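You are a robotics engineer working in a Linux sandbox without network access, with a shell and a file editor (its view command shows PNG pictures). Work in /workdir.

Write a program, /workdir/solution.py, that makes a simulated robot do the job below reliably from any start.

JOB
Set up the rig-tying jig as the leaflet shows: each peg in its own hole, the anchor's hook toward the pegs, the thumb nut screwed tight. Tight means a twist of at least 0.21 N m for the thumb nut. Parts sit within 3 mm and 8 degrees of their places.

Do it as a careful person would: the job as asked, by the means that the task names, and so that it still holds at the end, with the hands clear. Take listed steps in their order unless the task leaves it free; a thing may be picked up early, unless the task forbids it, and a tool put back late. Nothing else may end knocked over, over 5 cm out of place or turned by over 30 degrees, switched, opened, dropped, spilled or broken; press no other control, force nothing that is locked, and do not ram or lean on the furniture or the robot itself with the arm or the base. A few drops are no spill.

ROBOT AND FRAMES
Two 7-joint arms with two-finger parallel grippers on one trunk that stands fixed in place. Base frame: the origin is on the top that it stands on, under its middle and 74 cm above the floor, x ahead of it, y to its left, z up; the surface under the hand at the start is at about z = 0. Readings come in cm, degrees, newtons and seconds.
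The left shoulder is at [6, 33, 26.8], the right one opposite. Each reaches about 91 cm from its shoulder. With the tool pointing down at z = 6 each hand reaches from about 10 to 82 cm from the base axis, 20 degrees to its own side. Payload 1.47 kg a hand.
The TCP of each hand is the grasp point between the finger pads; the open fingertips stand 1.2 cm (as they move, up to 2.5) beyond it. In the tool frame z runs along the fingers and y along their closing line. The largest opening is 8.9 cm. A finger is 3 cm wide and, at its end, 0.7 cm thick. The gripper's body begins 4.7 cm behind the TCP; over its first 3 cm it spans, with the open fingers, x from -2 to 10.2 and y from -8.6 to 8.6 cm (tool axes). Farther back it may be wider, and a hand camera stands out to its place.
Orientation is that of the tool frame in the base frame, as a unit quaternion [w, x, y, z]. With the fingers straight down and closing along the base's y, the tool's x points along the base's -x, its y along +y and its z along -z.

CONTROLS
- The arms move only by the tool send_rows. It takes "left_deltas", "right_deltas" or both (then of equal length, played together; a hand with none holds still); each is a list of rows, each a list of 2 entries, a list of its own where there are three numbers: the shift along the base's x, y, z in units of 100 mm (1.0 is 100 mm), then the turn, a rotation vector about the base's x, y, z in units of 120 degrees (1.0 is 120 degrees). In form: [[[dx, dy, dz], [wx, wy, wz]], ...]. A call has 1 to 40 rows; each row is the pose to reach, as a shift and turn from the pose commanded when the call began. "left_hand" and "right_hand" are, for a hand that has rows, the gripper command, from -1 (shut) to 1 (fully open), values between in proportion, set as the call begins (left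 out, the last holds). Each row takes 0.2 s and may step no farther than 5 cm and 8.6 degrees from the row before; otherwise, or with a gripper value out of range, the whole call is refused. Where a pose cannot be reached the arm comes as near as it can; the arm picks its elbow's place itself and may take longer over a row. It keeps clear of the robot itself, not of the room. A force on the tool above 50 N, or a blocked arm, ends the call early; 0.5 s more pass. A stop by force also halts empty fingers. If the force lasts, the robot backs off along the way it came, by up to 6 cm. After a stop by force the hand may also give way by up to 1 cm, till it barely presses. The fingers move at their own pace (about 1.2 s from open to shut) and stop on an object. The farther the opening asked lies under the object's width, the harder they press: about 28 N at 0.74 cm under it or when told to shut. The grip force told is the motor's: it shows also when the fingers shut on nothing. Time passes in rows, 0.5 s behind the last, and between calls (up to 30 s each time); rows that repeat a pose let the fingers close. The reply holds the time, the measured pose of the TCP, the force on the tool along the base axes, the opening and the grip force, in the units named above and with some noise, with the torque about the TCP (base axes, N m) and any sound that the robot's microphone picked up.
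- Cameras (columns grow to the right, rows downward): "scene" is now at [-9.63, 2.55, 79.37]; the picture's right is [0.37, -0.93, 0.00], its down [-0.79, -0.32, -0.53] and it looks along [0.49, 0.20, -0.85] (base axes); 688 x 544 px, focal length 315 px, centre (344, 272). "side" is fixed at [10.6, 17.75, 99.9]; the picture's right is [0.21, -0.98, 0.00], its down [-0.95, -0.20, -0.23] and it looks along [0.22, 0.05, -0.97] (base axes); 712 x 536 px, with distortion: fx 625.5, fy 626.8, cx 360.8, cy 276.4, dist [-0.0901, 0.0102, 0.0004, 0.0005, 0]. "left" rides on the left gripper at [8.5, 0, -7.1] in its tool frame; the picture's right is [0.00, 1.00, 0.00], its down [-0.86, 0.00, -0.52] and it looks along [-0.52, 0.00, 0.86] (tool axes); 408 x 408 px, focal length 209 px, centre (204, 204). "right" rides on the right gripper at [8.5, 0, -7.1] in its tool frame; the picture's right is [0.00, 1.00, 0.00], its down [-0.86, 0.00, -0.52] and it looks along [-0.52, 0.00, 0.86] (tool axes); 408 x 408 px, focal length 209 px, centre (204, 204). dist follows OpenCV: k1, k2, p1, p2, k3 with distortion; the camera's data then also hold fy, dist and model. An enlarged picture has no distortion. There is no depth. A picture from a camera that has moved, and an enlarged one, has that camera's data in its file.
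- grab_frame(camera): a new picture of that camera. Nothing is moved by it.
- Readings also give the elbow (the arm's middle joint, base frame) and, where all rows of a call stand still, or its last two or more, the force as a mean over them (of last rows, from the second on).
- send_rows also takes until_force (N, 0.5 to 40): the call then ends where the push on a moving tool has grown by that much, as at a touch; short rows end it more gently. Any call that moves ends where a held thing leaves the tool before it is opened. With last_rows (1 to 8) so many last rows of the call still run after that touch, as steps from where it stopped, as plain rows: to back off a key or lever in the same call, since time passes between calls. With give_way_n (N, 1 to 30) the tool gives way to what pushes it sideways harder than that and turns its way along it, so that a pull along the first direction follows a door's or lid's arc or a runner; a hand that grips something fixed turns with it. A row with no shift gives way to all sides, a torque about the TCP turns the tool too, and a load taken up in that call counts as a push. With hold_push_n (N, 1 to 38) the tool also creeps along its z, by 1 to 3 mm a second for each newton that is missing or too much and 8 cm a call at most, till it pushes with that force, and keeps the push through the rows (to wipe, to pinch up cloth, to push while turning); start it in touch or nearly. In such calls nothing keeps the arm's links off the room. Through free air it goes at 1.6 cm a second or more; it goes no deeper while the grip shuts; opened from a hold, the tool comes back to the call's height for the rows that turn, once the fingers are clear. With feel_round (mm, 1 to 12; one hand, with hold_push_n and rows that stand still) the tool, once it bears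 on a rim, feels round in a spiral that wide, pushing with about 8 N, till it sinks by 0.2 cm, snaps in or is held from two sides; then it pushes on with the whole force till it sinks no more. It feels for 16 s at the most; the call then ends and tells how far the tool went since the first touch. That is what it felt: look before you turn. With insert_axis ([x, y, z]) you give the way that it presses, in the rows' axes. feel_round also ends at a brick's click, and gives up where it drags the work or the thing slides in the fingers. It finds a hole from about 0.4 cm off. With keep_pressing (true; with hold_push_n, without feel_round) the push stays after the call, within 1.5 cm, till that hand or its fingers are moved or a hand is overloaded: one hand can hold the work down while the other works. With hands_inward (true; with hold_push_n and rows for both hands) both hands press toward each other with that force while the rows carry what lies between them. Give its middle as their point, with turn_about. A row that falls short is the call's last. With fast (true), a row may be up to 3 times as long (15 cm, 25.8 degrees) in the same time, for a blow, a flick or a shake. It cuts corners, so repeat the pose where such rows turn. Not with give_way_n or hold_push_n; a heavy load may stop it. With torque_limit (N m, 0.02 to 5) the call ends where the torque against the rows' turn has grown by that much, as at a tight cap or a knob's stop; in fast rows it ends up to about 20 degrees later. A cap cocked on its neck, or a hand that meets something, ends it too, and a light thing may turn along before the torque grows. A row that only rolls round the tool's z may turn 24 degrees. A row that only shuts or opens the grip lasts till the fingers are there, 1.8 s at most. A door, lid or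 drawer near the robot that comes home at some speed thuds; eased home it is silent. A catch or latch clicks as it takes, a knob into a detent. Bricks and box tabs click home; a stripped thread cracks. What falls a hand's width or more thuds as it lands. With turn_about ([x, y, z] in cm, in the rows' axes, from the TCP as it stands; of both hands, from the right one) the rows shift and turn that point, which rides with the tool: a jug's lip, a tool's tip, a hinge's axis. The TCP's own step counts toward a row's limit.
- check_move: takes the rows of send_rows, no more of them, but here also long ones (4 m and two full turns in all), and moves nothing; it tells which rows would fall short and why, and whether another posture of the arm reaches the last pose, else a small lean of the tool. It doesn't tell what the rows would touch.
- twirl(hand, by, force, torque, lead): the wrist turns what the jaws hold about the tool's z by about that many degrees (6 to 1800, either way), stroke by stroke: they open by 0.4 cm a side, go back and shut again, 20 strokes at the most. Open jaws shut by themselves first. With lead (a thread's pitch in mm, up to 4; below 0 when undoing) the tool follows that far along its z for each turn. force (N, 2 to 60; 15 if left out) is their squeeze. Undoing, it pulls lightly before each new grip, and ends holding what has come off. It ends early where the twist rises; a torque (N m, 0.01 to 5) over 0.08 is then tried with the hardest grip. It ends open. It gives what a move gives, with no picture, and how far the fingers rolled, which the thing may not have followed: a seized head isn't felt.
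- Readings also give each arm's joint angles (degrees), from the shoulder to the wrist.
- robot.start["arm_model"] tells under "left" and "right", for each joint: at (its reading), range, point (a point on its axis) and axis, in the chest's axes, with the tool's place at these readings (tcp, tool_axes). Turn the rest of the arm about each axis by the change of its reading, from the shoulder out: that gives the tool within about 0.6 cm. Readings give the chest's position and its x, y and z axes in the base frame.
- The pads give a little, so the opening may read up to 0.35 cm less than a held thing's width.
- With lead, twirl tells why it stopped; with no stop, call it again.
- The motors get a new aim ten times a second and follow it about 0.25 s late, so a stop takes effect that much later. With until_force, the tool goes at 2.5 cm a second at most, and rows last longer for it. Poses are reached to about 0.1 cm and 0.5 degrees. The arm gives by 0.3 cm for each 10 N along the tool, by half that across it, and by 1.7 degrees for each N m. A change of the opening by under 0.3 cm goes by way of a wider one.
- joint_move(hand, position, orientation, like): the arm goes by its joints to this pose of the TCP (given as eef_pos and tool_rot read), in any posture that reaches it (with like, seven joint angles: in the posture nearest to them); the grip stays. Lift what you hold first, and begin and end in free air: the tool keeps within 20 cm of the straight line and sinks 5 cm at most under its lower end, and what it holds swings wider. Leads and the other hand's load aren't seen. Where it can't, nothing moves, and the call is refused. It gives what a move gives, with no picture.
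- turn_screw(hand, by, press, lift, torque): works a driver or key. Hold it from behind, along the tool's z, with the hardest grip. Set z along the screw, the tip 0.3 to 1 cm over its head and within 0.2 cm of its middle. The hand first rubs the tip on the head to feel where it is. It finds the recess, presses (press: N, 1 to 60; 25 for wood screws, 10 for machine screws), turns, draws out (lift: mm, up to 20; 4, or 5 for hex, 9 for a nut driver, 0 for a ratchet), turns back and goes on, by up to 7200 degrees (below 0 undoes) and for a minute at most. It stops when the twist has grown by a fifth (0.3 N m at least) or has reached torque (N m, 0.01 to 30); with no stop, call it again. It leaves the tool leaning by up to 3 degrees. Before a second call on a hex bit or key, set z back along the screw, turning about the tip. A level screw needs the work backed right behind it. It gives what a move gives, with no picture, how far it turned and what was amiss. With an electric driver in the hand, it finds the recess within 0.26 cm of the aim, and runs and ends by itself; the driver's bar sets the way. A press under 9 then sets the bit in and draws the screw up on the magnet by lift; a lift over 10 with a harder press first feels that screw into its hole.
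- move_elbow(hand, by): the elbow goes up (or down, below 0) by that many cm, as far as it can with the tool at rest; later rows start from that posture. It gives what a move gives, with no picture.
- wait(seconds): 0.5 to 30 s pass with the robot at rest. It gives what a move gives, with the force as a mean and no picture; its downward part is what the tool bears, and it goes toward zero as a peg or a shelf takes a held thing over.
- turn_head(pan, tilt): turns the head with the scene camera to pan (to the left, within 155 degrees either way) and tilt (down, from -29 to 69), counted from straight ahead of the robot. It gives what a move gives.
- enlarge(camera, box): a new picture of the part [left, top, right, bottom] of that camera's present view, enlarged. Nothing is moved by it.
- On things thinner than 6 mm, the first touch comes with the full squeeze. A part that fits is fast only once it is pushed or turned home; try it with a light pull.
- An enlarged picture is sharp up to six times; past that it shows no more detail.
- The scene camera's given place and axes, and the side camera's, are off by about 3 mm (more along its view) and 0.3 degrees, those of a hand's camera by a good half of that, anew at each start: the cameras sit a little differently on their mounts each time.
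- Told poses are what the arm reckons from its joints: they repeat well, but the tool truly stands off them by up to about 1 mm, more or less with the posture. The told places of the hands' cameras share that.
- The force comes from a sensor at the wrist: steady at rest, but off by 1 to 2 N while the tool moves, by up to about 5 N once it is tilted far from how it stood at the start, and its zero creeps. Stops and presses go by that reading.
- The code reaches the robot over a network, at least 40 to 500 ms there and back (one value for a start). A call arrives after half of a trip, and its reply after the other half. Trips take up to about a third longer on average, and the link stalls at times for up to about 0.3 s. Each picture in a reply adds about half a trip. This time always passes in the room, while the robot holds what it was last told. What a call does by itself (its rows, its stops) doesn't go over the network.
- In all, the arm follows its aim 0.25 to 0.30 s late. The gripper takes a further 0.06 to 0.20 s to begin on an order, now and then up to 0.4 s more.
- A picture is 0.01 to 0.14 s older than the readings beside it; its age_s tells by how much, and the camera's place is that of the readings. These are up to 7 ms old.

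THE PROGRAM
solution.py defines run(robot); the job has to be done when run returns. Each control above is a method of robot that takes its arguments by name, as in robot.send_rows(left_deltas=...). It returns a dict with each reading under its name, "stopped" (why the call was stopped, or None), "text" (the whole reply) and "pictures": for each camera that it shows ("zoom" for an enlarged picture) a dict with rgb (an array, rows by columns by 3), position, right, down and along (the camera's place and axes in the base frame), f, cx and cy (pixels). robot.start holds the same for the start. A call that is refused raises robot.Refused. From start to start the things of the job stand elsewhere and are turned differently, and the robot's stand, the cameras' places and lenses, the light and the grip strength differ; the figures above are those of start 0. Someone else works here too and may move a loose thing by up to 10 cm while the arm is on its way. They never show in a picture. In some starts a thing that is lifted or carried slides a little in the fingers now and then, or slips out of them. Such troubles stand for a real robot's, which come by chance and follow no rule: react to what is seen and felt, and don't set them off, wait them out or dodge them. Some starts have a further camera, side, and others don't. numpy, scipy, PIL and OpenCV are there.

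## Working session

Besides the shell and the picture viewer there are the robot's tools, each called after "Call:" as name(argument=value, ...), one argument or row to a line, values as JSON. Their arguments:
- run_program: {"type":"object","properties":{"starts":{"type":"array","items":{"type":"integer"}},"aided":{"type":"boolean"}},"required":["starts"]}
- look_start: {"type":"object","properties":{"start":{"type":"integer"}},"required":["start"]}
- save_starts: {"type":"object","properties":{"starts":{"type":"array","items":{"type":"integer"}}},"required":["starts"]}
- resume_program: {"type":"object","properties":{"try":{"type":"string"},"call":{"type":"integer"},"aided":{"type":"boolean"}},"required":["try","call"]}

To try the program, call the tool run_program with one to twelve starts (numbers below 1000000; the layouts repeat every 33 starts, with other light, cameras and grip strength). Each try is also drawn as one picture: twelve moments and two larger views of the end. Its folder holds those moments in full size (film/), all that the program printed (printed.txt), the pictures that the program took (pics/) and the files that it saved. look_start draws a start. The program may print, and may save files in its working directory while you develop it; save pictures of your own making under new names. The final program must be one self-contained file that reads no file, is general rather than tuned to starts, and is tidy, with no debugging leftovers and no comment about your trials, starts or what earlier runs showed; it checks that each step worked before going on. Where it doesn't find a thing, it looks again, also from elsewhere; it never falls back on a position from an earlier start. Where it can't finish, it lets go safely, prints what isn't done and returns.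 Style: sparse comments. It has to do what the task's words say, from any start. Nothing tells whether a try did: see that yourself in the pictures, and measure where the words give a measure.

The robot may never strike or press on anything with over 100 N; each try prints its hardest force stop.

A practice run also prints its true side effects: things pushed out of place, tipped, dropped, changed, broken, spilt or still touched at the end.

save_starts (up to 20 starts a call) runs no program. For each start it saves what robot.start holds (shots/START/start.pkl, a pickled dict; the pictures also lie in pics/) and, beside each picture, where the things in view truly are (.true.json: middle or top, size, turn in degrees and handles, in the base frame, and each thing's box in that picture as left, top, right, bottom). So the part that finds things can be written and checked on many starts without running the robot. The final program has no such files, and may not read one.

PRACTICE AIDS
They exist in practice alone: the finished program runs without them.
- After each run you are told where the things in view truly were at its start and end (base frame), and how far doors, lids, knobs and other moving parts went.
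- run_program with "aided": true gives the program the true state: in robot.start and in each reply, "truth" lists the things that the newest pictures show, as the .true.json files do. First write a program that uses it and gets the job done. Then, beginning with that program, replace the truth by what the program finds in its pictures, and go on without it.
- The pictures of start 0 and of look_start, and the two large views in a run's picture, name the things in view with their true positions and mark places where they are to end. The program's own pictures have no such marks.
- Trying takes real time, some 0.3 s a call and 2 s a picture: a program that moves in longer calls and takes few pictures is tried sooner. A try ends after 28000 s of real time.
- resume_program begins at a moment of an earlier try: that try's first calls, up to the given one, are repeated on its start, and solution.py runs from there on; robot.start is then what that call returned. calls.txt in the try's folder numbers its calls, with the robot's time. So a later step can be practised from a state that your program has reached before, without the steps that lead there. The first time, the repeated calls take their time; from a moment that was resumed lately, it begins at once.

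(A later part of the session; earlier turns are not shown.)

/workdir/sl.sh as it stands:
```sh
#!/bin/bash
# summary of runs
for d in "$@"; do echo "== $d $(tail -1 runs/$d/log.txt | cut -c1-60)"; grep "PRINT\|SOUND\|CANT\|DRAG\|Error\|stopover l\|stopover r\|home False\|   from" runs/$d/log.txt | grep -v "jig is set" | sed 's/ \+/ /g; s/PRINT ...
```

Call:
run_program(
  starts=[10,13,17,3,47,7,0,5,6,8,12,18],
  aided=true,
)

```text
start 10: the program ran to its end; ended at 800 s after 368 calls; force stops 0; side effects: none; picture: runs/021_start10/film.png
truly, at the start (base frame, cm): red peg middle [14.4, 20.5, 2.3], turned 54.0 degrees; blue peg middle [17.1, 18.3, 0.7], turned 62.0 degrees; yellow peg middle [41.6, 28.3, 3.5], turned -109.0 degrees; blue peg middle [39.6, 16.4, 3.5], turned 24.0 degrees; red peg middle [21.9, 7.7, 3.5], turned 73.0 degrees; hook anchor middle [49.1, 2.6, 3.4], turned -6.0 degrees; line guide middle [39.0, -20.9, 3.8], turned 143.0 degrees; felt pad middle [24.7, -20.5, 2.3], turned -90.0 degrees; leader spool middle [15.5, -19.5, 1.1], turned 82.0 degrees; brake disc middle [42.2, -4.0, 2.2], turned -90.0 degrees; thumb nut middle [44.3, -9.4, 2.0], turned -56.0 degrees; green peg middle [29.7, 32.0, 3.6], turned -90.0 degrees; jig kit board middle [35.2, 3.0, 1.3], turned -90.0 degrees; jig leaflet middle [62.7, 3.0, 13.3], turned -90.0 degrees; jig base middle [30.2, 3.0, 4.2], turned -90.0 degrees; yellow reel cloth middle [62.4, 33.5, 1.4], its own corners [[54.8, 42.9, 0.1], [53.9, 26.5, 0.1], [68.3, 25.3, 0.1], [69.6, 43.9, 0.1]], 37% lying open
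truly, at the end (base frame, cm): red peg middle [32.9, -3.0, 4.2], turned 96.0 degrees; blue peg middle [27.3, 0.6, 4.2], turned -175.0 degrees; yellow peg middle [33.0, 4.2, 4.2], turned -109.0 degrees; blue peg middle [27.4, 11.4, 4.2], turned 51.0 degrees; red peg middle [33.0, 15.0, 4.2], turned 11.0 degrees; hook anchor middle [30.3, 18.1, 4.1], turned -90.0 degrees; line guide middle [30.1, -6.6, 4.5], turned -90.0 degrees; felt pad middle [30.1, -11.6, 3.3], turned -106.0 degrees; leader spool middle [30.2, -11.5, 4.6], turned 112.0 degrees; brake disc middle [30.1, -11.6, 5.8], turned -120.0 degrees; thumb nut middle [30.1, -11.6, 6.7], turned -97.0 degrees; red boot sock middle [17.7, 54.4, 0.5], its own corners (two of the hem, then the upper outer ends) [[35.7, 50.1, 0.8], [18.3, 62.8, 0.3], [-1.6, 52.8, 0.3], [2.0, 46.5, 1.2]], the middle of its top edge [20.5, 53.3, 0.6], 100% lying open; red boot sock middle [17.7, 48.1, 0.3], its own corners (two of the hem, then the upper outer ends) [[35.8, 43.8, 0.6], [18.3, 56.5, 0.1], [-1.8, 46.6, 0.2], [2.0, 40.0, 0.6]], the middle of its top edge [20.5, 47.0, 0.2], 100% lying open
Trying again: the yellow peg is not where it was.
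The jig is set up.

start 13: the program ran to its end; ended at 1080 s after 539 calls; force stops 0; side effects: none; picture: runs/021_start13/film.png
truly, at the start (base frame, cm): red peg middle [47.6, 9.4, 3.5], turned -18.0 degrees; blue peg middle [43.5, 25.1, 3.5], turned 136.0 degrees; yellow peg middle [47.0, 20.6, 3.5], turned -153.0 degrees; blue peg middle [16.7, 29.6, 0.7], turned -52.0 degrees; red peg middle [38.9, 31.4, 3.5], turned -13.0 degrees; hook anchor middle [20.0, 23.5, 3.4], turned 23.0 degrees; line guide middle [20.2, 8.9, 3.8], turned -87.0 degrees; felt pad middle [24.7, -20.5, 2.3], turned -90.0 degrees; leader spool middle [38.6, -24.5, 2.3], turned 17.0 degrees; brake disc middle [42.2, -4.0, 2.2], turned -90.0 degrees; thumb nut middle [17.6, -11.1, 1.4], turned 97.0 degrees; jig leaflet middle [62.5, 2.4, 13.3], turned -90.0 degrees; green peg middle [29.7, 32.0, 3.6], turned -90.0 degrees; jig base middle [30.2, 3.0, 4.2], turned -90.0 degrees; jig kit board middle [35.2, 3.0, 1.3], turned -90.0 degrees
truly, at the end (base frame, cm): red peg middle [33.0, 15.0, 4.2], turned -48.0 degrees; blue peg middle [27.4, 11.4, 4.2], turned 148.0 degrees; yellow peg middle [32.9, 4.2, 4.2], turned 161.0 degrees; blue peg middle [27.4, 0.6, 4.2], turned -174.0 degrees; red peg middle [33.0, -2.9, 4.2], turned -92.0 degrees; hook anchor middle [30.2, 18.2, 4.1], turned -90.0 degrees; line guide middle [30.2, -6.5, 4.5], turned -90.0 degrees; felt pad middle [30.1, -11.5, 3.3], turned -61.0 degrees; leader spool middle [30.1, -11.6, 4.6], turned 108.0 degrees; brake disc middle [30.1, -11.6, 5.8], turned -104.0 degrees; thumb nut middle [30.2, -11.6, 6.7], turned -130.0 degrees; red boot sock middle [17.7, 54.4, 0.5], its own corners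 (two of the hem, then the upper outer ends) [[35.7, 50.1, 0.8], [18.3, 62.8, 0.3], [-1.6, 52.8, 0.3], [2.0, 46.5, 1.2]], the middle of its top edge [20.5, 53.3, 0.6], 100% lying open; red boot sock middle [17.7, 48.1, 0.3], its own corners (two of the hem, then the upper outer ends) [[35.8, 43.8, 0.6], [18.3, 56.5, 0.1], [-1.8, 46.6, 0.2], [2.0, 40.0, 0.6]], the middle of its top edge [20.5, 47.0, 0.2], 100% lying open
Trying again: the thumb nut was not found.
The jig is set up.

start 17: the program ran to its end; ended at 1921 s after 699 calls; force stops 0; side effects: none; picture: runs/021_start17/film.png
truly, at the start (base frame, cm): red peg middle [17.4, 31.8, 2.3], turned 162.0 degrees; blue peg middle [24.1, 23.0, 1.9], turned -66.0 degrees; yellow peg middle [45.8, 7.9, 3.5], turned -100.0 degrees; blue peg middle [16.0, 4.0, 2.3], turned 166.0 degrees; red peg middle [19.5, 38.0, 2.3], turned 101.0 degrees; hook anchor middle [16.8, 12.0, 2.2], turned -2.0 degrees; line guide middle [39.9, 26.1, 3.8], turned 165.0 degrees; felt pad middle [24.7, -20.5, 2.3], turned -90.0 degrees; leader spool middle [36.9, -28.2, 2.3], turned 39.0 degrees; brake disc middle [42.2, -4.0, 2.2], turned -90.0 degrees; thumb nut middle [17.8, -8.4, 1.0], turned 163.0 degrees; green bait towel middle [51.9, 53.0, 1.6], its own corners [[40.9, 44.4, 1.2], [62.0, 45.2, 0.3], [59.9, 63.2, 0.6], [43.4, 59.9, 3.9]], 37% lying open; jig leaflet middle [62.7, 3.0, 13.3], turned -90.0 degrees; yellow reel cloth middle [62.4, 33.4, 1.4], its own corners [[54.8, 42.9, 0.1], [53.9, 26.5, 0.1], [68.3, 25.3, 0.1], [69.6, 43.9, 0.1]], 37% lying open; green peg middle [29.7, 32.0, 3.6], turned -90.0 degrees; jig base middle [30.2, 3.0, 4.2], turned -90.0 degrees
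truly, at the end (base frame, cm): red peg middle [33.0, 15.0, 4.2], turned 173.0 degrees; blue peg middle [27.4, 0.6, 4.2], turned -61.0 degrees; yellow peg middle [33.0, 4.3, 4.2], turned -102.0 degrees; blue peg middle [27.4, 11.5, 4.2], turned 166.0 degrees; red peg middle [33.0, -2.9, 4.2], turned 176.0 degrees; hook anchor middle [30.3, 18.2, 4.1], turned -90.0 degrees; line guide middle [30.2, -6.5, 4.5], turned 89.0 degrees; felt pad middle [30.1, -11.5, 3.3], turned -91.0 degrees; leader spool middle [30.2, -11.5, 4.6], turned 52.0 degrees; brake disc middle [30.1, -11.5, 5.8], turned -116.0 degrees; thumb nut middle [30.2, -11.5, 6.7], turned 173.0 degrees; red boot sock middle [17.7, 54.4, 0.5], its own corners (two of the hem, then the upper outer ends) [[35.8, 50.0, 0.8], [18.4, 62.8, 0.3], [-1.6, 52.8, 0.3], [2.0, 46.5, 1.2]], the middle of its top edge [20.5, 53.3, 0.6], 100% lying open; red boot sock middle [17.7, 48.1, 0.3], its own corners (two of the hem, then the upper outer ends) [[35.8, 43.7, 0.6], [18.3, 56.5, 0.1], [-1.7, 46.6, 0.2], [2.0, 40.0, 0.6]], the middle of its top edge [20.5, 46.9, 0.2], 100% lying open
Trying again: the guide did not go into its place.
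Trying again: the thumb nut is not where it was.
The jig is set up.

start 3: the program ran to its end; ended at 794 s after 372 calls; force stops 0; side effects: none; picture: runs/021_start3/film.png
truly, at the start (base frame, cm): red peg middle [17.2, 20.4, 2.3], turned 105.0 degrees; blue peg middle [42.6, 17.3, 3.5], turned -173.0 degrees; yellow peg middle [20.7, 28.8, 3.5], turned -36.0 degrees; blue peg middle [38.7, 15.7, 3.5], turned 24.0 degrees; red peg middle [48.0, 29.9, 3.5], turned -19.0 degrees; hook anchor middle [49.7, 3.2, 3.4], turned -98.0 degrees; line guide middle [14.4, 13.9, 2.6], turned 150.0 degrees; felt pad middle [24.7, -10.5, 2.3], turned -90.0 degrees; leader spool middle [38.5, -20.6, 2.3], turned -75.0 degrees; brake disc middle [42.2, 6.0, 2.2], turned -90.0 degrees; thumb nut middle [39.4, -4.5, 2.0], turned -61.0 degrees; jig leaflet middle [62.7, 13.0, 13.3], turned -90.0 degrees; green peg middle [29.7, 42.0, 3.6], turned -90.0 degrees; jig base middle [30.2, 13.0, 4.2], turned -90.0 degrees; jig kit board middle [35.2, 13.0, 1.3], turned -90.0 degrees; yellow reel cloth middle [62.4, 43.4, 1.4], its own corners [[54.8, 52.9, 0.1], [53.9, 36.5, 0.1], [68.3, 35.3, 0.1], [69.6, 53.9, 0.1]], 37% lying open
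truly, at the end (base frame, cm): red peg middle [33.0, 6.9, 4.2], turned 161.0 degrees; blue peg middle [27.3, 10.6, 4.2], turned -175.0 degrees; yellow peg middle [32.9, 14.2, 4.2], turned -56.0 degrees; blue peg middle [27.4, 21.4, 4.2], turned 40.0 degrees; red peg middle [32.9, 25.0, 4.2], turned -111.0 degrees; hook anchor middle [30.2, 28.1, 4.1], turned -90.0 degrees; line guide middle [30.1, 3.4, 4.5], turned 90.0 degrees; felt pad middle [30.2, -1.7, 3.3], turned -75.0 degrees; leader spool middle [30.2, -1.7, 4.6], turned -60.0 degrees; brake disc middle [30.1, -1.7, 5.8], turned -96.0 degrees; thumb nut middle [30.2, -1.7, 6.7], turned -69.0 degrees; red boot sock middle [17.7, 64.4, 0.5], its own corners (two of the hem, then the upper outer ends) [[35.8, 60.0, 0.8], [18.4, 72.8, 0.3], [-1.6, 62.8, 0.3], [2.0, 56.5, 1.2]], the middle of its top edge [20.5, 63.3, 0.6], 100% lying open; red boot sock middle [17.7, 58.1, 0.3], its own corners (two of the hem, then the upper outer ends) [[35.8, 53.7, 0.6], [18.3, 66.5, 0.1], [-1.7, 56.6, 0.2], [2.0, 50.0, 0.6]], the middle of its top edge [20.5, 56.9, 0.2], 100% lying open
The jig is set up.

start 47: the program ran to its end; ended at 917 s after 386 calls; force stops 0; side effects: none; picture: runs/021_start47/film.png
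truly, at the start (base frame, cm): red peg middle [16.8, 55.8, 2.3], turned -95.0 degrees; blue peg middle [46.8, 49.0, 3.5], turned -118.0 degrees; yellow peg middle [17.7, 30.1, 2.3], turned 91.0 degrees; blue peg middle [19.8, 36.7, 3.5], turned -121.0 degrees; red peg middle [15.0, 43.5, 2.3], turned 125.0 degrees; hook anchor middle [48.7, 44.9, 3.4], turned 2.0 degrees; line guide middle [27.6, 56.9, 3.8], turned -145.0 degrees; felt pad middle [24.7, -0.5, 2.3], turned -90.0 degrees; leader spool middle [17.1, -0.9, 1.8], turned 26.0 degrees; brake disc middle [42.2, 16.0, 2.2], turned -90.0 degrees; thumb nut middle [46.8, -0.7, 2.0], turned 90.0 degrees; red boot sock middle [17.7, 74.4, 0.5], its own corners (two of the hem, then the upper outer ends) [[35.8, 70.0, 0.8], [18.4, 82.8, 0.3], [-1.6, 72.8, 0.3], [2.0, 66.5, 1.2]], the middle of its top edge [20.5, 73.3, 0.6], 100% lying open; red boot sock middle [17.7, 68.1, 0.3], its own corners (two of the hem, then the upper outer ends) [[35.8, 63.7, 0.6], [18.3, 76.5, 0.1], [-1.7, 66.6, 0.2], [2.0, 60.0, 0.6]], the middle of its top edge [20.5, 66.9, 0.2], 100% lying open; jig leaflet middle [62.7, 23.0, 13.3], turned -90.0 degrees; green peg middle [29.7, 52.0, 3.6], turned -90.0 degrees; jig base middle [30.2, 23.0, 4.2], turned -90.0 degrees
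truly, at the end (base frame, cm): red peg middle [32.9, 17.1, 4.2], turned 96.0 degrees; blue peg middle [27.4, 20.6, 4.2], turned 73.0 degrees; yellow peg middle [33.0, 24.2, 4.2], turned 85.0 degrees; blue peg middle [27.4, 31.5, 4.2], turned -108.0 degrees; red peg middle [33.0, 35.0, 4.2], turned 50.0 degrees; hook anchor middle [30.2, 38.2, 4.1], turned -90.0 degrees; line guide middle [30.1, 13.5, 4.5], turned 90.0 degrees; felt pad middle [30.1, 8.5, 3.3], turned -61.0 degrees; leader spool middle [30.2, 8.4, 4.6], turned 51.0 degrees; brake disc middle [30.1, 8.5, 5.8], turned -120.0 degrees; thumb nut middle [30.2, 8.4, 6.7], turned 63.0 degrees; red boot sock middle [17.7, 74.4, 0.5], its own corners (two of the hem, then the upper outer ends) [[35.8, 70.0, 0.8], [18.4, 82.8, 0.3], [-1.6, 72.8, 0.3], [2.0, 66.5, 1.2]], the middle of its top edge [20.5, 73.3, 0.6], 100% lying open; red boot sock middle [17.7, 68.1, 0.3], its own corners (two of the hem, then the upper outer ends) [[35.8, 63.7, 0.6], [18.3, 76.5, 0.1], [-1.7, 66.6, 0.2], [2.0, 60.0, 0.6]], the middle of its top edge [20.5, 66.9, 0.2], 100% lying open; green peg middle [29.7, 52.0, 3.6], turned -90.0 degrees
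The jig is set up.

start 7: the program ran to its end; ended at 930 s after 380 calls; force stops 0; side effects: none; picture: runs/021_start7/film.png
truly, at the start (base frame, cm): red peg middle [14.2, 12.3, 2.3], turned 92.0 degrees; blue peg middle [43.6, 46.5, 3.5], turned -98.0 degrees; yellow peg middle [19.3, 34.4, 3.5], turned 99.0 degrees; blue peg middle [21.4, 28.6, 3.5], turned 42.0 degrees; red peg middle [20.1, 12.3, 3.5], turned 64.0 degrees; line guide middle [48.1, 28.7, 3.8], turned -156.0 degrees; felt pad middle [24.7, -10.5, 2.3], turned -90.0 degrees; leader spool middle [15.8, -9.4, 1.1], turned -166.0 degrees; brake disc middle [42.2, 6.0, 2.2], turned -90.0 degrees; thumb nut middle [31.9, -19.4, 2.0], turned 37.0 degrees; jig leaflet middle [62.7, 13.0, 13.3], turned -90.0 degrees; green peg middle [29.7, 42.0, 3.6], turned -90.0 degrees; yellow reel cloth middle [62.4, 43.4, 1.4], its own corners [[54.8, 52.9, 0.1], [53.9, 36.5, 0.1], [68.3, 35.3, 0.1], [69.6, 53.9, 0.1]], 37% lying open; jig base middle [30.2, 13.0, 4.2], turned -90.0 degrees; jig kit board middle [35.2, 13.0, 1.3], turned -90.0 degrees; green bait towel middle [51.9, 63.0, 1.6], its own corners [[40.9, 54.4, 1.2], [62.0, 55.2, 0.3], [59.9, 73.2, 0.6], [43.4, 69.9, 3.9]], 37% lying open
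truly, at the end (base frame, cm): red peg middle [33.0, 7.0, 4.2], turned 61.0 degrees; blue peg middle [27.4, 10.6, 4.2], turned -174.0 degrees; yellow peg middle [33.0, 14.2, 4.2], turned 154.0 degrees; blue peg middle [27.4, 21.4, 4.2], turned 28.0 degrees; red peg middle [33.0, 25.0, 4.2], turned 134.0 degrees; hook anchor middle [30.2, 28.1, 4.1], turned -89.0 degrees; line guide middle [30.2, 3.4, 4.5], turned 89.0 degrees; felt pad middle [30.2, -1.7, 3.3], turned 165.0 degrees; leader spool middle [30.2, -1.7, 4.6], turned -153.0 degrees; brake disc middle [30.2, -1.6, 5.8], turned -126.0 degrees; thumb nut middle [30.2, -1.6, 6.7], turned 81.0 degrees; red boot sock middle [17.7, 64.4, 0.5], its own corners (two of the hem, then the upper outer ends) [[35.8, 60.0, 0.8], [18.4, 72.8, 0.3], [-1.6, 62.8, 0.3], [2.0, 56.5, 1.2]], the middle of its top edge [20.5, 63.3, 0.6], 100% lying open; red boot sock middle [17.7, 58.1, 0.3], its own corners (two of the hem, then the upper outer ends) [[35.8, 53.7, 0.6], [18.3, 66.5, 0.1], [-1.7, 56.6, 0.2], [2.0, 50.0, 0.6]], the middle of its top edge [20.5, 56.9, 0.2], 100% lying open
The jig is set up.

start 0: the program ran to its end; ended at 969 s after 403 calls; force stops 0; side effects: none; picture: runs/021_start0/film.png
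truly, at the start (base frame, cm): red peg middle [39.2, 32.4, 3.5], turned -93.0 degrees; blue peg middle [33.1, 59.3, 0.7], turned 13.0 degrees; yellow peg middle [45.5, 24.4, 3.5], turned -34.0 degrees; blue peg middle [47.0, 30.1, 3.5], turned 82.0 degrees; hook anchor middle [20.3, 26.1, 3.4], turned 83.0 degrees; line guide middle [50.7, 23.6, 3.8], turned -15.0 degrees; felt pad middle [24.7, -0.5, 2.3], turned -90.0 degrees; leader spool middle [35.4, -2.2, 2.3], turned 28.0 degrees; brake disc middle [42.2, 16.0, 2.2], turned -90.0 degrees; thumb nut middle [49.5, 19.0, 2.0], turned 40.0 degrees; green peg middle [29.7, 52.0, 3.6], turned -90.0 degrees; jig kit board middle [35.2, 23.0, 1.3], turned -90.0 degrees; jig base middle [30.2, 23.0, 4.2], turned -90.0 degrees; red boot sock middle [17.7, 68.1, 0.3], its own corners (two of the hem, then the upper outer ends) [[35.8, 63.8, 0.6], [18.3, 76.5, 0.1], [-1.8, 66.6, 0.2], [2.0, 60.0, 0.6]], the middle of its top edge [20.5, 67.0, 0.2], 100% lying open; yellow reel cloth middle [62.3, 53.5, 1.4], its own corners [[54.8, 62.9, 0.1], [53.9, 46.5, 0.1], [68.3, 45.3, 0.1], [69.6, 63.9, 0.1]], 37% lying open; green bait towel middle [51.9, 73.0, 1.6], its own corners [[40.9, 64.5, 1.2], [62.0, 65.3, 0.3], [59.9, 83.2, 0.6], [43.4, 79.9, 3.9]], 37% lying open
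truly, at the end (base frame, cm): red peg middle [33.0, 35.0, 4.2], turned 99.0 degrees; blue peg middle [27.4, 20.6, 4.2], turned 86.0 degrees; yellow peg middle [33.0, 24.2, 4.2], turned -52.0 degrees; blue peg middle [27.4, 31.4, 4.2], turned -160.0 degrees; red peg middle [33.0, 17.0, 4.2], turned 98.0 degrees; hook anchor middle [30.2, 38.2, 4.1], turned -91.0 degrees; line guide middle [30.1, 13.4, 4.5], turned -90.0 degrees; felt pad middle [30.2, 8.5, 3.3], turned -15.0 degrees; leader spool middle [30.2, 8.4, 4.6], turned 72.0 degrees; brake disc middle [30.1, 8.4, 5.8], turned -111.0 degrees; thumb nut middle [30.1, 8.4, 6.7], turned 15.0 degrees; red boot sock middle [17.7, 74.4, 0.5], its own corners (two of the hem, then the upper outer ends) [[35.7, 70.1, 0.8], [18.3, 82.8, 0.3], [-1.7, 72.8, 0.3], [2.0, 66.5, 1.2]], the middle of its top edge [20.5, 73.3, 0.6], 100% lying open; red boot sock middle [17.7, 68.1, 0.3], its own corners (two of the hem, then the upper outer ends) [[35.8, 63.8, 0.6], [18.3, 76.5, 0.1], [-1.8, 66.6, 0.2], [2.0, 60.0, 0.6]], the middle of its top edge [20.5, 67.0, 0.2], 100% lying open; green peg middle [29.7, 52.0, 3.6], turned -90.0 degrees
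Trying again: the fingers did not close well on the thumb nut.
The jig is set up.

start 5: the program ran to its end; ended at 843 s after 383 calls; force stops 0; side effects: none; picture: runs/021_start5/film.png
truly, at the start (base frame, cm): red peg middle [16.9, 9.5, 2.3], turned 124.0 degrees; blue peg middle [39.7, 26.3, 3.5], turned 99.0 degrees; yellow peg middle [18.6, 31.6, 2.3], turned 121.0 degrees; blue peg middle [45.4, 10.6, 3.5], turned 82.0 degrees; red peg middle [39.4, 3.5, 3.5], turned -122.0 degrees; hook anchor middle [27.4, 40.5, 1.7], turned -122.0 degrees; line guide middle [49.2, 16.7, 3.8], turned 125.0 degrees; felt pad middle [24.7, -20.5, 2.3], turned -90.0 degrees; leader spool middle [16.6, -11.0, 1.7], turned -118.0 degrees; brake disc middle [42.2, -4.0, 2.2], turned -90.0 degrees; thumb nut middle [47.3, -13.8, 2.0], turned -31.0 degrees; green peg middle [29.7, 32.0, 3.6], turned -90.0 degrees; jig leaflet middle [62.6, 2.2, 13.3], turned -90.0 degrees; jig base middle [30.2, 3.0, 4.2], turned -90.0 degrees; jig kit board middle [35.2, 3.0, 1.3], turned -90.0 degrees; yellow reel cloth middle [62.4, 33.4, 1.4], its own corners [[54.8, 42.9, 0.1], [53.9, 26.5, 0.1], [68.3, 25.3, 0.1], [69.6, 43.9, 0.1]], 37% lying open
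truly, at the end (base frame, cm): red peg middle [33.0, 15.0, 4.2], turned 17.0 degrees; blue peg middle [27.4, 0.6, 4.2], turned 85.0 degrees; yellow peg middle [33.0, 4.2, 4.2], turned 176.0 degrees; blue peg middle [27.4, 11.4, 4.2], turned 112.0 degrees; red peg middle [33.0, -3.0, 4.2], turned -124.0 degrees; hook anchor middle [30.2, 18.1, 4.1], turned -90.0 degrees; line guide middle [30.2, -6.6, 4.5], turned 90.0 degrees; felt pad middle [30.2, -11.6, 3.3], turned -106.0 degrees; leader spool middle [30.1, -11.6, 4.6], turned -80.0 degrees; brake disc middle [30.2, -11.6, 5.8], turned -122.0 degrees; thumb nut middle [30.1, -11.6, 6.7], turned -76.0 degrees; red boot sock middle [17.7, 54.4, 0.5], its own corners (two of the hem, then the upper outer ends) [[35.8, 50.0, 0.8], [18.4, 62.8, 0.3], [-1.6, 52.8, 0.3], [2.0, 46.5, 1.2]], the middle of its top edge [20.5, 53.3, 0.6], 100% lying open; red boot sock middle [17.7, 48.1, 0.3], its own corners (two of the hem, then the upper outer ends) [[35.8, 43.7, 0.5], [18.3, 56.5, 0.1], [-1.7, 46.6, 0.2], [2.0, 40.0, 0.6]], the middle of its top edge [20.5, 46.9, 0.2], 100% lying open
Trying again: a part slipped out of the fingers.
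The jig is set up.

start 6: the program ran to its end; ended at 829 s after 346 calls; force stops 0; side effects: none; picture: runs/021_start6/film.png
truly, at the start (base frame, cm): red peg middle [47.2, 10.3, 3.5], turned 56.0 degrees; blue peg middle [47.8, 29.8, 3.5], turned -47.0 degrees; yellow peg middle [39.2, 10.7, 3.5], turned 16.0 degrees; blue peg middle [20.8, 6.0, 3.5], turned 149.0 degrees; red peg middle [19.7, 1.1, 3.5], turned -57.0 degrees; hook anchor middle [47.2, 23.5, 3.4], turned 65.0 degrees; line guide middle [48.2, -17.1, 3.8], turned -128.0 degrees; felt pad middle [24.7, -20.5, 2.3], turned -90.0 degrees; leader spool middle [41.9, 5.4, 2.3], turned 89.0 degrees; brake disc middle [42.2, -4.0, 2.2], turned -90.0 degrees; thumb nut middle [49.4, -11.0, 2.0], turned -63.0 degrees; jig leaflet middle [62.7, 3.0, 13.3], turned -90.0 degrees; jig base middle [30.2, 3.0, 4.2], turned -90.0 degrees; jig kit board middle [35.2, 3.0, 1.3], turned -90.0 degrees; green peg middle [29.7, 32.0, 3.6], turned -90.0 degrees
truly, at the end (base frame, cm): red peg middle [33.0, 15.0, 4.2], turned 103.0 degrees; blue peg middle [27.3, 0.7, 4.2], turned -33.0 degrees; yellow peg middle [33.0, 4.3, 4.2], turned 18.0 degrees; blue peg middle [27.4, 11.5, 4.2], turned 136.0 degrees; red peg middle [33.0, -2.9, 4.2], turned 5.0 degrees; hook anchor middle [30.2, 18.2, 4.1], turned -89.0 degrees; line guide middle [30.1, -6.6, 4.5], turned -90.0 degrees; felt pad middle [30.1, -11.5, 3.3], turned -59.0 degrees; leader spool middle [30.1, -11.6, 4.6], turned 75.0 degrees; brake disc middle [30.1, -11.6, 5.8], turned -116.0 degrees; thumb nut middle [30.2, -11.6, 6.7], turned -113.0 degrees; red boot sock middle [17.7, 54.4, 0.5], its own corners (two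 of the hem, then the upper outer ends) [[35.7, 50.1, 0.8], [18.3, 62.8, 0.3], [-1.6, 52.8, 0.3], [2.0, 46.5, 1.2]], the middle of its top edge [20.5, 53.3, 0.6], 100% lying open; red boot sock middle [17.7, 48.1, 0.3], its own corners (two of the hem, then the upper outer ends) [[35.8, 43.8, 0.6], [18.3, 56.5, 0.1], [-1.8, 46.6, 0.2], [2.0, 40.0, 0.6]], the middle of its top edge [20.5, 47.0, 0.2], 100% lying open
The jig is set up.

start 8: the program ran to its end; ended at 743 s after 353 calls; force stops 0; side effects: none; picture: runs/021_start8/film.png
truly, at the start (base frame, cm): red peg middle [15.6, 21.1, 2.3], turned 58.0 degrees; blue peg middle [32.3, 36.7, 3.5], turned -36.0 degrees; yellow peg middle [47.4, 18.5, 3.5], turned -38.0 degrees; blue peg middle [47.4, 24.8, 3.5], turned -145.0 degrees; red peg middle [45.7, 21.7, 3.5], turned -32.0 degrees; hook anchor middle [37.0, 40.7, 1.0], turned 40.0 degrees; line guide middle [41.8, 13.3, 3.8], turned -105.0 degrees; felt pad middle [24.7, -20.5, 2.3], turned -90.0 degrees; leader spool middle [30.7, -29.6, 2.3], turned -40.0 degrees; brake disc middle [42.2, -4.0, 2.2], turned -90.0 degrees; thumb nut middle [42.9, -18.9, 2.0], turned 60.0 degrees; green peg middle [29.7, 32.0, 3.6], turned -90.0 degrees; jig leaflet middle [62.7, 3.1, 13.3], turned -90.0 degrees; jig kit board middle [35.2, 3.0, 1.3], turned -90.0 degrees; jig base middle [30.2, 3.0, 4.2], turned -90.0 degrees; yellow reel cloth middle [62.4, 33.5, 1.4], its own corners [[54.8, 42.9, 0.1], [53.9, 26.5, 0.1], [68.3, 25.3, 0.1], [69.6, 43.9, 0.1]], 37% lying open
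truly, at the end (base frame, cm): red peg middle [33.0, -3.0, 4.2], turned -24.0 degrees; blue peg middle [27.4, 0.6, 4.2], turned -163.0 degrees; yellow peg middle [33.0, 4.2, 4.2], turned -25.0 degrees; blue peg middle [27.4, 11.4, 4.2], turned -149.0 degrees; red peg middle [33.0, 15.0, 4.2], turned 12.0 degrees; hook anchor middle [30.2, 18.1, 4.1], turned -90.0 degrees; line guide middle [30.1, -6.6, 4.5], turned -90.0 degrees; felt pad middle [30.1, -11.6, 3.3], turned -106.0 degrees; leader spool middle [30.1, -11.7, 4.6], turned -11.0 degrees; brake disc middle [30.1, -11.7, 5.8], turned -104.0 degrees; thumb nut middle [30.2, -11.6, 6.7], turned 35.0 degrees; red boot sock middle [17.7, 54.4, 0.5], its own corners (two of the hem, then the upper outer ends) [[35.7, 50.1, 0.8], [18.3, 62.8, 0.3], [-1.6, 52.8, 0.3], [2.0, 46.5, 1.2]], the middle of its top edge [20.5, 53.3, 0.6], 100% lying open; red boot sock middle [17.7, 48.1, 0.3], its own corners (two of the hem, then the upper outer ends) [[35.8, 43.8, 0.6], [18.3, 56.5, 0.1], [-1.8, 46.6, 0.2], [2.0, 40.0, 0.6]], the middle of its top edge [20.5, 47.0, 0.2], 100% lying open
The jig is set up.

start 12: the program ran to its end; ended at 848 s after 363 calls; force stops 0; side effects: none; picture: runs/021_start12/film.png
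truly, at the start (base frame, cm): red peg middle [43.3, 28.1, 3.5], turned 98.0 degrees; blue peg middle [44.8, 4.8, 3.5], turned -67.0 degrees; yellow peg middle [39.5, 6.4, 3.5], turned 162.0 degrees; blue peg middle [40.3, 26.5, 3.5], turned -71.0 degrees; red peg middle [17.0, -4.4, 2.3], turned -113.0 degrees; hook anchor middle [22.0, 40.4, 1.0], turned 176.0 degrees; line guide middle [20.1, 25.7, 3.8], turned 128.0 degrees; felt pad middle [24.7, -20.5, 2.3], turned -90.0 degrees; leader spool middle [42.6, -24.2, 2.3], turned 135.0 degrees; brake disc middle [42.2, -4.0, 2.2], turned -90.0 degrees; thumb nut middle [47.8, 19.7, 2.0], turned -121.0 degrees; jig leaflet middle [62.7, 3.0, 13.3], turned -90.0 degrees; jig base middle [30.2, 3.0, 4.2], turned -90.0 degrees; jig kit board middle [35.2, 3.0, 1.3], turned -90.0 degrees; green peg middle [29.7, 32.0, 3.6], turned -90.0 degrees; yellow reel cloth middle [62.4, 33.4, 1.4], its own corners [[54.8, 42.9, 0.1], [53.9, 26.5, 0.1], [68.3, 25.3, 0.1], [69.6, 43.9, 0.1]], 37% lying open
truly, at the end (base frame, cm): red peg middle [33.0, 15.0, 4.2], turned 34.0 degrees; blue peg middle [27.3, 11.3, 4.2], turned -82.0 degrees; yellow peg middle [33.0, 4.1, 4.2], turned 176.0 degrees; blue peg middle [27.4, 0.5, 4.2], turned -129.0 degrees; red peg middle [33.0, -3.1, 4.2], turned -126.0 degrees; hook anchor middle [30.1, 18.1, 4.1], turned -90.0 degrees; line guide middle [30.2, -6.6, 4.5], turned 90.0 degrees; felt pad middle [30.2, -11.7, 3.3], turned -59.0 degrees; leader spool middle [30.1, -11.6, 4.6], turned 133.0 degrees; brake disc middle [30.2, -11.6, 5.8], turned -103.0 degrees; thumb nut middle [30.2, -11.6, 6.7], turned 168.0 degrees; red boot sock middle [17.7, 54.4, 0.5], its own corners (two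 of the hem, then the upper outer ends) [[35.8, 50.0, 0.8], [18.4, 62.8, 0.3], [-1.6, 52.8, 0.3], [2.0, 46.5, 1.2]], the middle of its top edge [20.5, 53.3, 0.6], 100% lying open; red boot sock middle [17.7, 48.1, 0.3], its own corners (two of the hem, then the upper outer ends) [[35.8, 43.7, 0.6], [18.3, 56.5, 0.1], [-1.7, 46.6, 0.2], [2.0, 40.0, 0.6]], the middle of its top edge [20.5, 46.9, 0.2], 100% lying open
The jig is set up.

start 18: the program ran to its end; ended at 782 s after 351 calls; force stops 0; side effects: none; picture: runs/021_start18/film.png
truly, at the start (base frame, cm): red peg middle [41.3, 5.8, 3.5], turned 179.0 degrees; blue peg middle [42.6, 39.3, 0.7], turned -180.0 degrees; yellow peg middle [19.4, 33.8, 3.5], turned 142.0 degrees; blue peg middle [47.3, 2.9, 3.5], turned 89.0 degrees; red peg middle [50.6, 20.2, 3.5], turned 125.0 degrees; hook anchor middle [19.8, 21.7, 3.4], turned 162.0 degrees; line guide middle [22.2, 10.6, 3.8], turned 73.0 degrees; felt pad middle [24.7, -20.5, 2.3], turned -90.0 degrees; leader spool middle [37.8, -22.5, 2.3], turned -70.0 degrees; brake disc middle [42.2, -4.0, 2.2], turned -90.0 degrees; thumb nut middle [30.4, -30.5, 2.0], turned 39.0 degrees; green peg middle [29.7, 32.0, 3.6], turned -90.0 degrees; jig base middle [30.2, 3.0, 4.2], turned -90.0 degrees; jig kit board middle [35.2, 3.0, 1.3], turned -90.0 degrees; jig leaflet middle [62.7, 3.0, 13.3], turned -90.0 degrees
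truly, at the end (base frame, cm): red peg middle [33.0, 15.0, 4.2], turned 149.0 degrees; blue peg middle [27.4, 0.7, 4.2], turned -87.0 degrees; yellow peg middle [32.9, 4.2, 4.2], turned -135.0 degrees; blue peg middle [27.4, 11.4, 4.2], turned 120.0 degrees; red peg middle [33.0, -3.0, 4.2], turned 137.0 degrees; hook anchor middle [30.2, 18.2, 4.1], turned -90.0 degrees; line guide middle [30.2, -6.6, 4.5], turned 89.0 degrees; felt pad middle [30.2, -11.5, 3.3], turned -46.0 degrees; leader spool middle [30.2, -11.6, 4.6], turned -56.0 degrees; brake disc middle [30.2, -11.5, 5.8], turned -116.0 degrees; thumb nut middle [30.1, -11.6, 6.7], turned 3.0 degrees; red boot sock middle [17.7, 54.4, 0.5], its own corners (two of the hem, then the upper outer ends) [[35.7, 50.1, 0.8], [18.3, 62.8, 0.3], [-1.6, 52.8, 0.3], [2.0, 46.5, 1.2]], the middle of its top edge [20.5, 53.3, 0.6], 100% lying open; red boot sock middle [17.7, 48.1, 0.3], its own corners (two of the hem, then the upper outer ends) [[35.8, 43.8, 0.6], [18.3, 56.5, 0.1], [-1.8, 46.6, 0.2], [2.0, 40.0, 0.6]], the middle of its top edge [20.5, 47.0, 0.2], 100% lying open
The jig is set up.
```

```bash
cd /workdir; ./sl.sh 021_start10 021_start13 021_start17 021_start0 021_start5 021_start7 021_start47 021_start18 021_start8 021_start12 021_start3 021_start6 | cut -c1-150 | head -90
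```

```text
== 021_start10  368   800 END
 144 263 the yellow peg is not where it was.
== 021_start13  539  1080 END
 317 561 check brake disc home False lift -0.07 at [ 30.42 -11.46 5.69] tilt 0 yaw -89 ERR [ 0.22 0.14 -0.11] (tilt 0 yaw -104.0) sc 7.7 e 0.81 p 0.28
 408 852 check thumb nut home False lift -0.04 at [ 30.47 -11.5 6.61] tilt 0 yaw -89 ERR [ 0.27 0.1 -0.09] (tilt 0 yaw -130.0) sc 4.1 e 0.38 p 0.73 #8
 499 1019 the thumb nut was not found.
== 021_start17  699  1921 END
 353 919 check thumb nut home False lift 0.48 at [ 30.19 -11.82 7.09] tilt 0 yaw -90 ERR [-0.01 -0.32 0.39] (tilt 0 yaw -169.0) sc 7.1 e 0.59 p 0.76 #
 395 1320 check guide home False lift -0.08 at [30.05 -6.52 4.44] tilt 0 yaw -89 ERR [-0.05 0.08 -0.06] (tilt 0 yaw 90.0) sc 7.5 e 0.84 p 0.34 #83
 419 1356 check thumb nut home False lift 0.49 at [ 30.05 -11.83 7.11] tilt 0 yaw -90 ERR [-0.15 -0.33 0.41] (tilt 0 yaw 172.0) sc 7.7 e 0.64 p 0.74 #
 557 1660 the guide did not go into its place.
 660 1854 the thumb nut is not where it was.
== 021_start0  403   969 END
 146 309 from [ 53. -19. -39. 143. 70. -4. -23.] [57. 28. 27.] to [ 82. -33. -57. 149. 145. -56. -24.] [27. 31. 14.] gaps [9.8 9.8 9.8 9.8 8.4] open 1
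 147 309 from [ 53. -19. -39. 143. 70. -4. -23.] [57. 28. 27.] to [ 67. -26. -48. 146. 108. -30. -23.] [47. 34. 20.] gaps [9.8 9.8 9.8 9.8 9.8] open 1
 228 466 from [ 12. -35. -52. 152. 147. -56. -0.] [16. 50. 14.] to [ 21. -30. -26. 154. 74. -4. 30.] [50. 43. 26.] gaps [6.1 9.2 9.1 9. 9. ] open 1.4
 230 470 from [ 16. -32. -39. 153. 111. -30. 14.] [33. 59. 19.] to [ 21. -30. -26. 154. 74. -4. 30.] [50. 43. 26.] gaps [9.1 9.1 9. 9. 9. ] open 1.4
 318 664 the fingers did not close well on the thumb nut.
 323 671 check thumb nut home False lift 0.11 at [30.14 8.51 6.72] tilt 0 yaw -90 ERR [-17.06 -15.09 4.72] (tilt 0 yaw 37.0) sc -3.4 e 0.30 p -0.00 #6
== 021_start5  383   843 END
 109 203 a part slipped out of the fingers.
== 021_start7  380   930 END
== 021_start47  386   917 END
 84 192 from [-35. 1. 19. 131. -0. 48. -13.] [48. 45. 14.] to [-70. -19. 44. 137. -69. -6. 5.] [58. 48. 32.] gaps [9.5 9.5 9.4 9.3 9.2] open 2.0
 87 196 from [-71. -20. 45. 138. -66. -7. 4.] [58. 48. 32.] to [-105. -39. 68. 144. -137. -61. 24.] [30. 38. 14.] gaps [9.3 9.2 9.1 8.9 5.7] open 2.0
 88 196 from [-71. -20. 45. 138. -66. -7. 4.] [58. 48. 32.] to [ -88. -30. 57. 141. -102. -34. 14.] [50. 40. 23.] gaps [9.3 9.2 9.2 9.2 9.1] open 2.0
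 220 445 from [-32. -18. 25. 138. -68. -5. 16.] [59. 30. 34.] to [ -60. -36. 68. 144. -139. -58. 24.] [27. 21. 14.] gaps [9.1 9.1 9.1 9. 5.5] open 1.3
 221 445 from [-32. -18. 25. 138. -68. -5. 16.] [59. 30. 34.] to [ -46. -27. 46. 141. -104. -32. 20.] [47. 15. 25.] gaps [9.1 9.1 9.1 9.1 9.1] open 1.
== 021_start18  351   782 END
== 021_start8  353   742 END
 69 123 from [ 56. -15. -97. 142. -56. 5. -66.] [48. 60. 16.] to [ 101. 22. -120. 139. -93. -15. -47.] [56. 38. 23.] gaps [ 9.7 9.8 9.9 10. 10.1] open
== 021_start12  363   848 END
== 021_start3  372   794 END
== 021_start6  346   829 END
```

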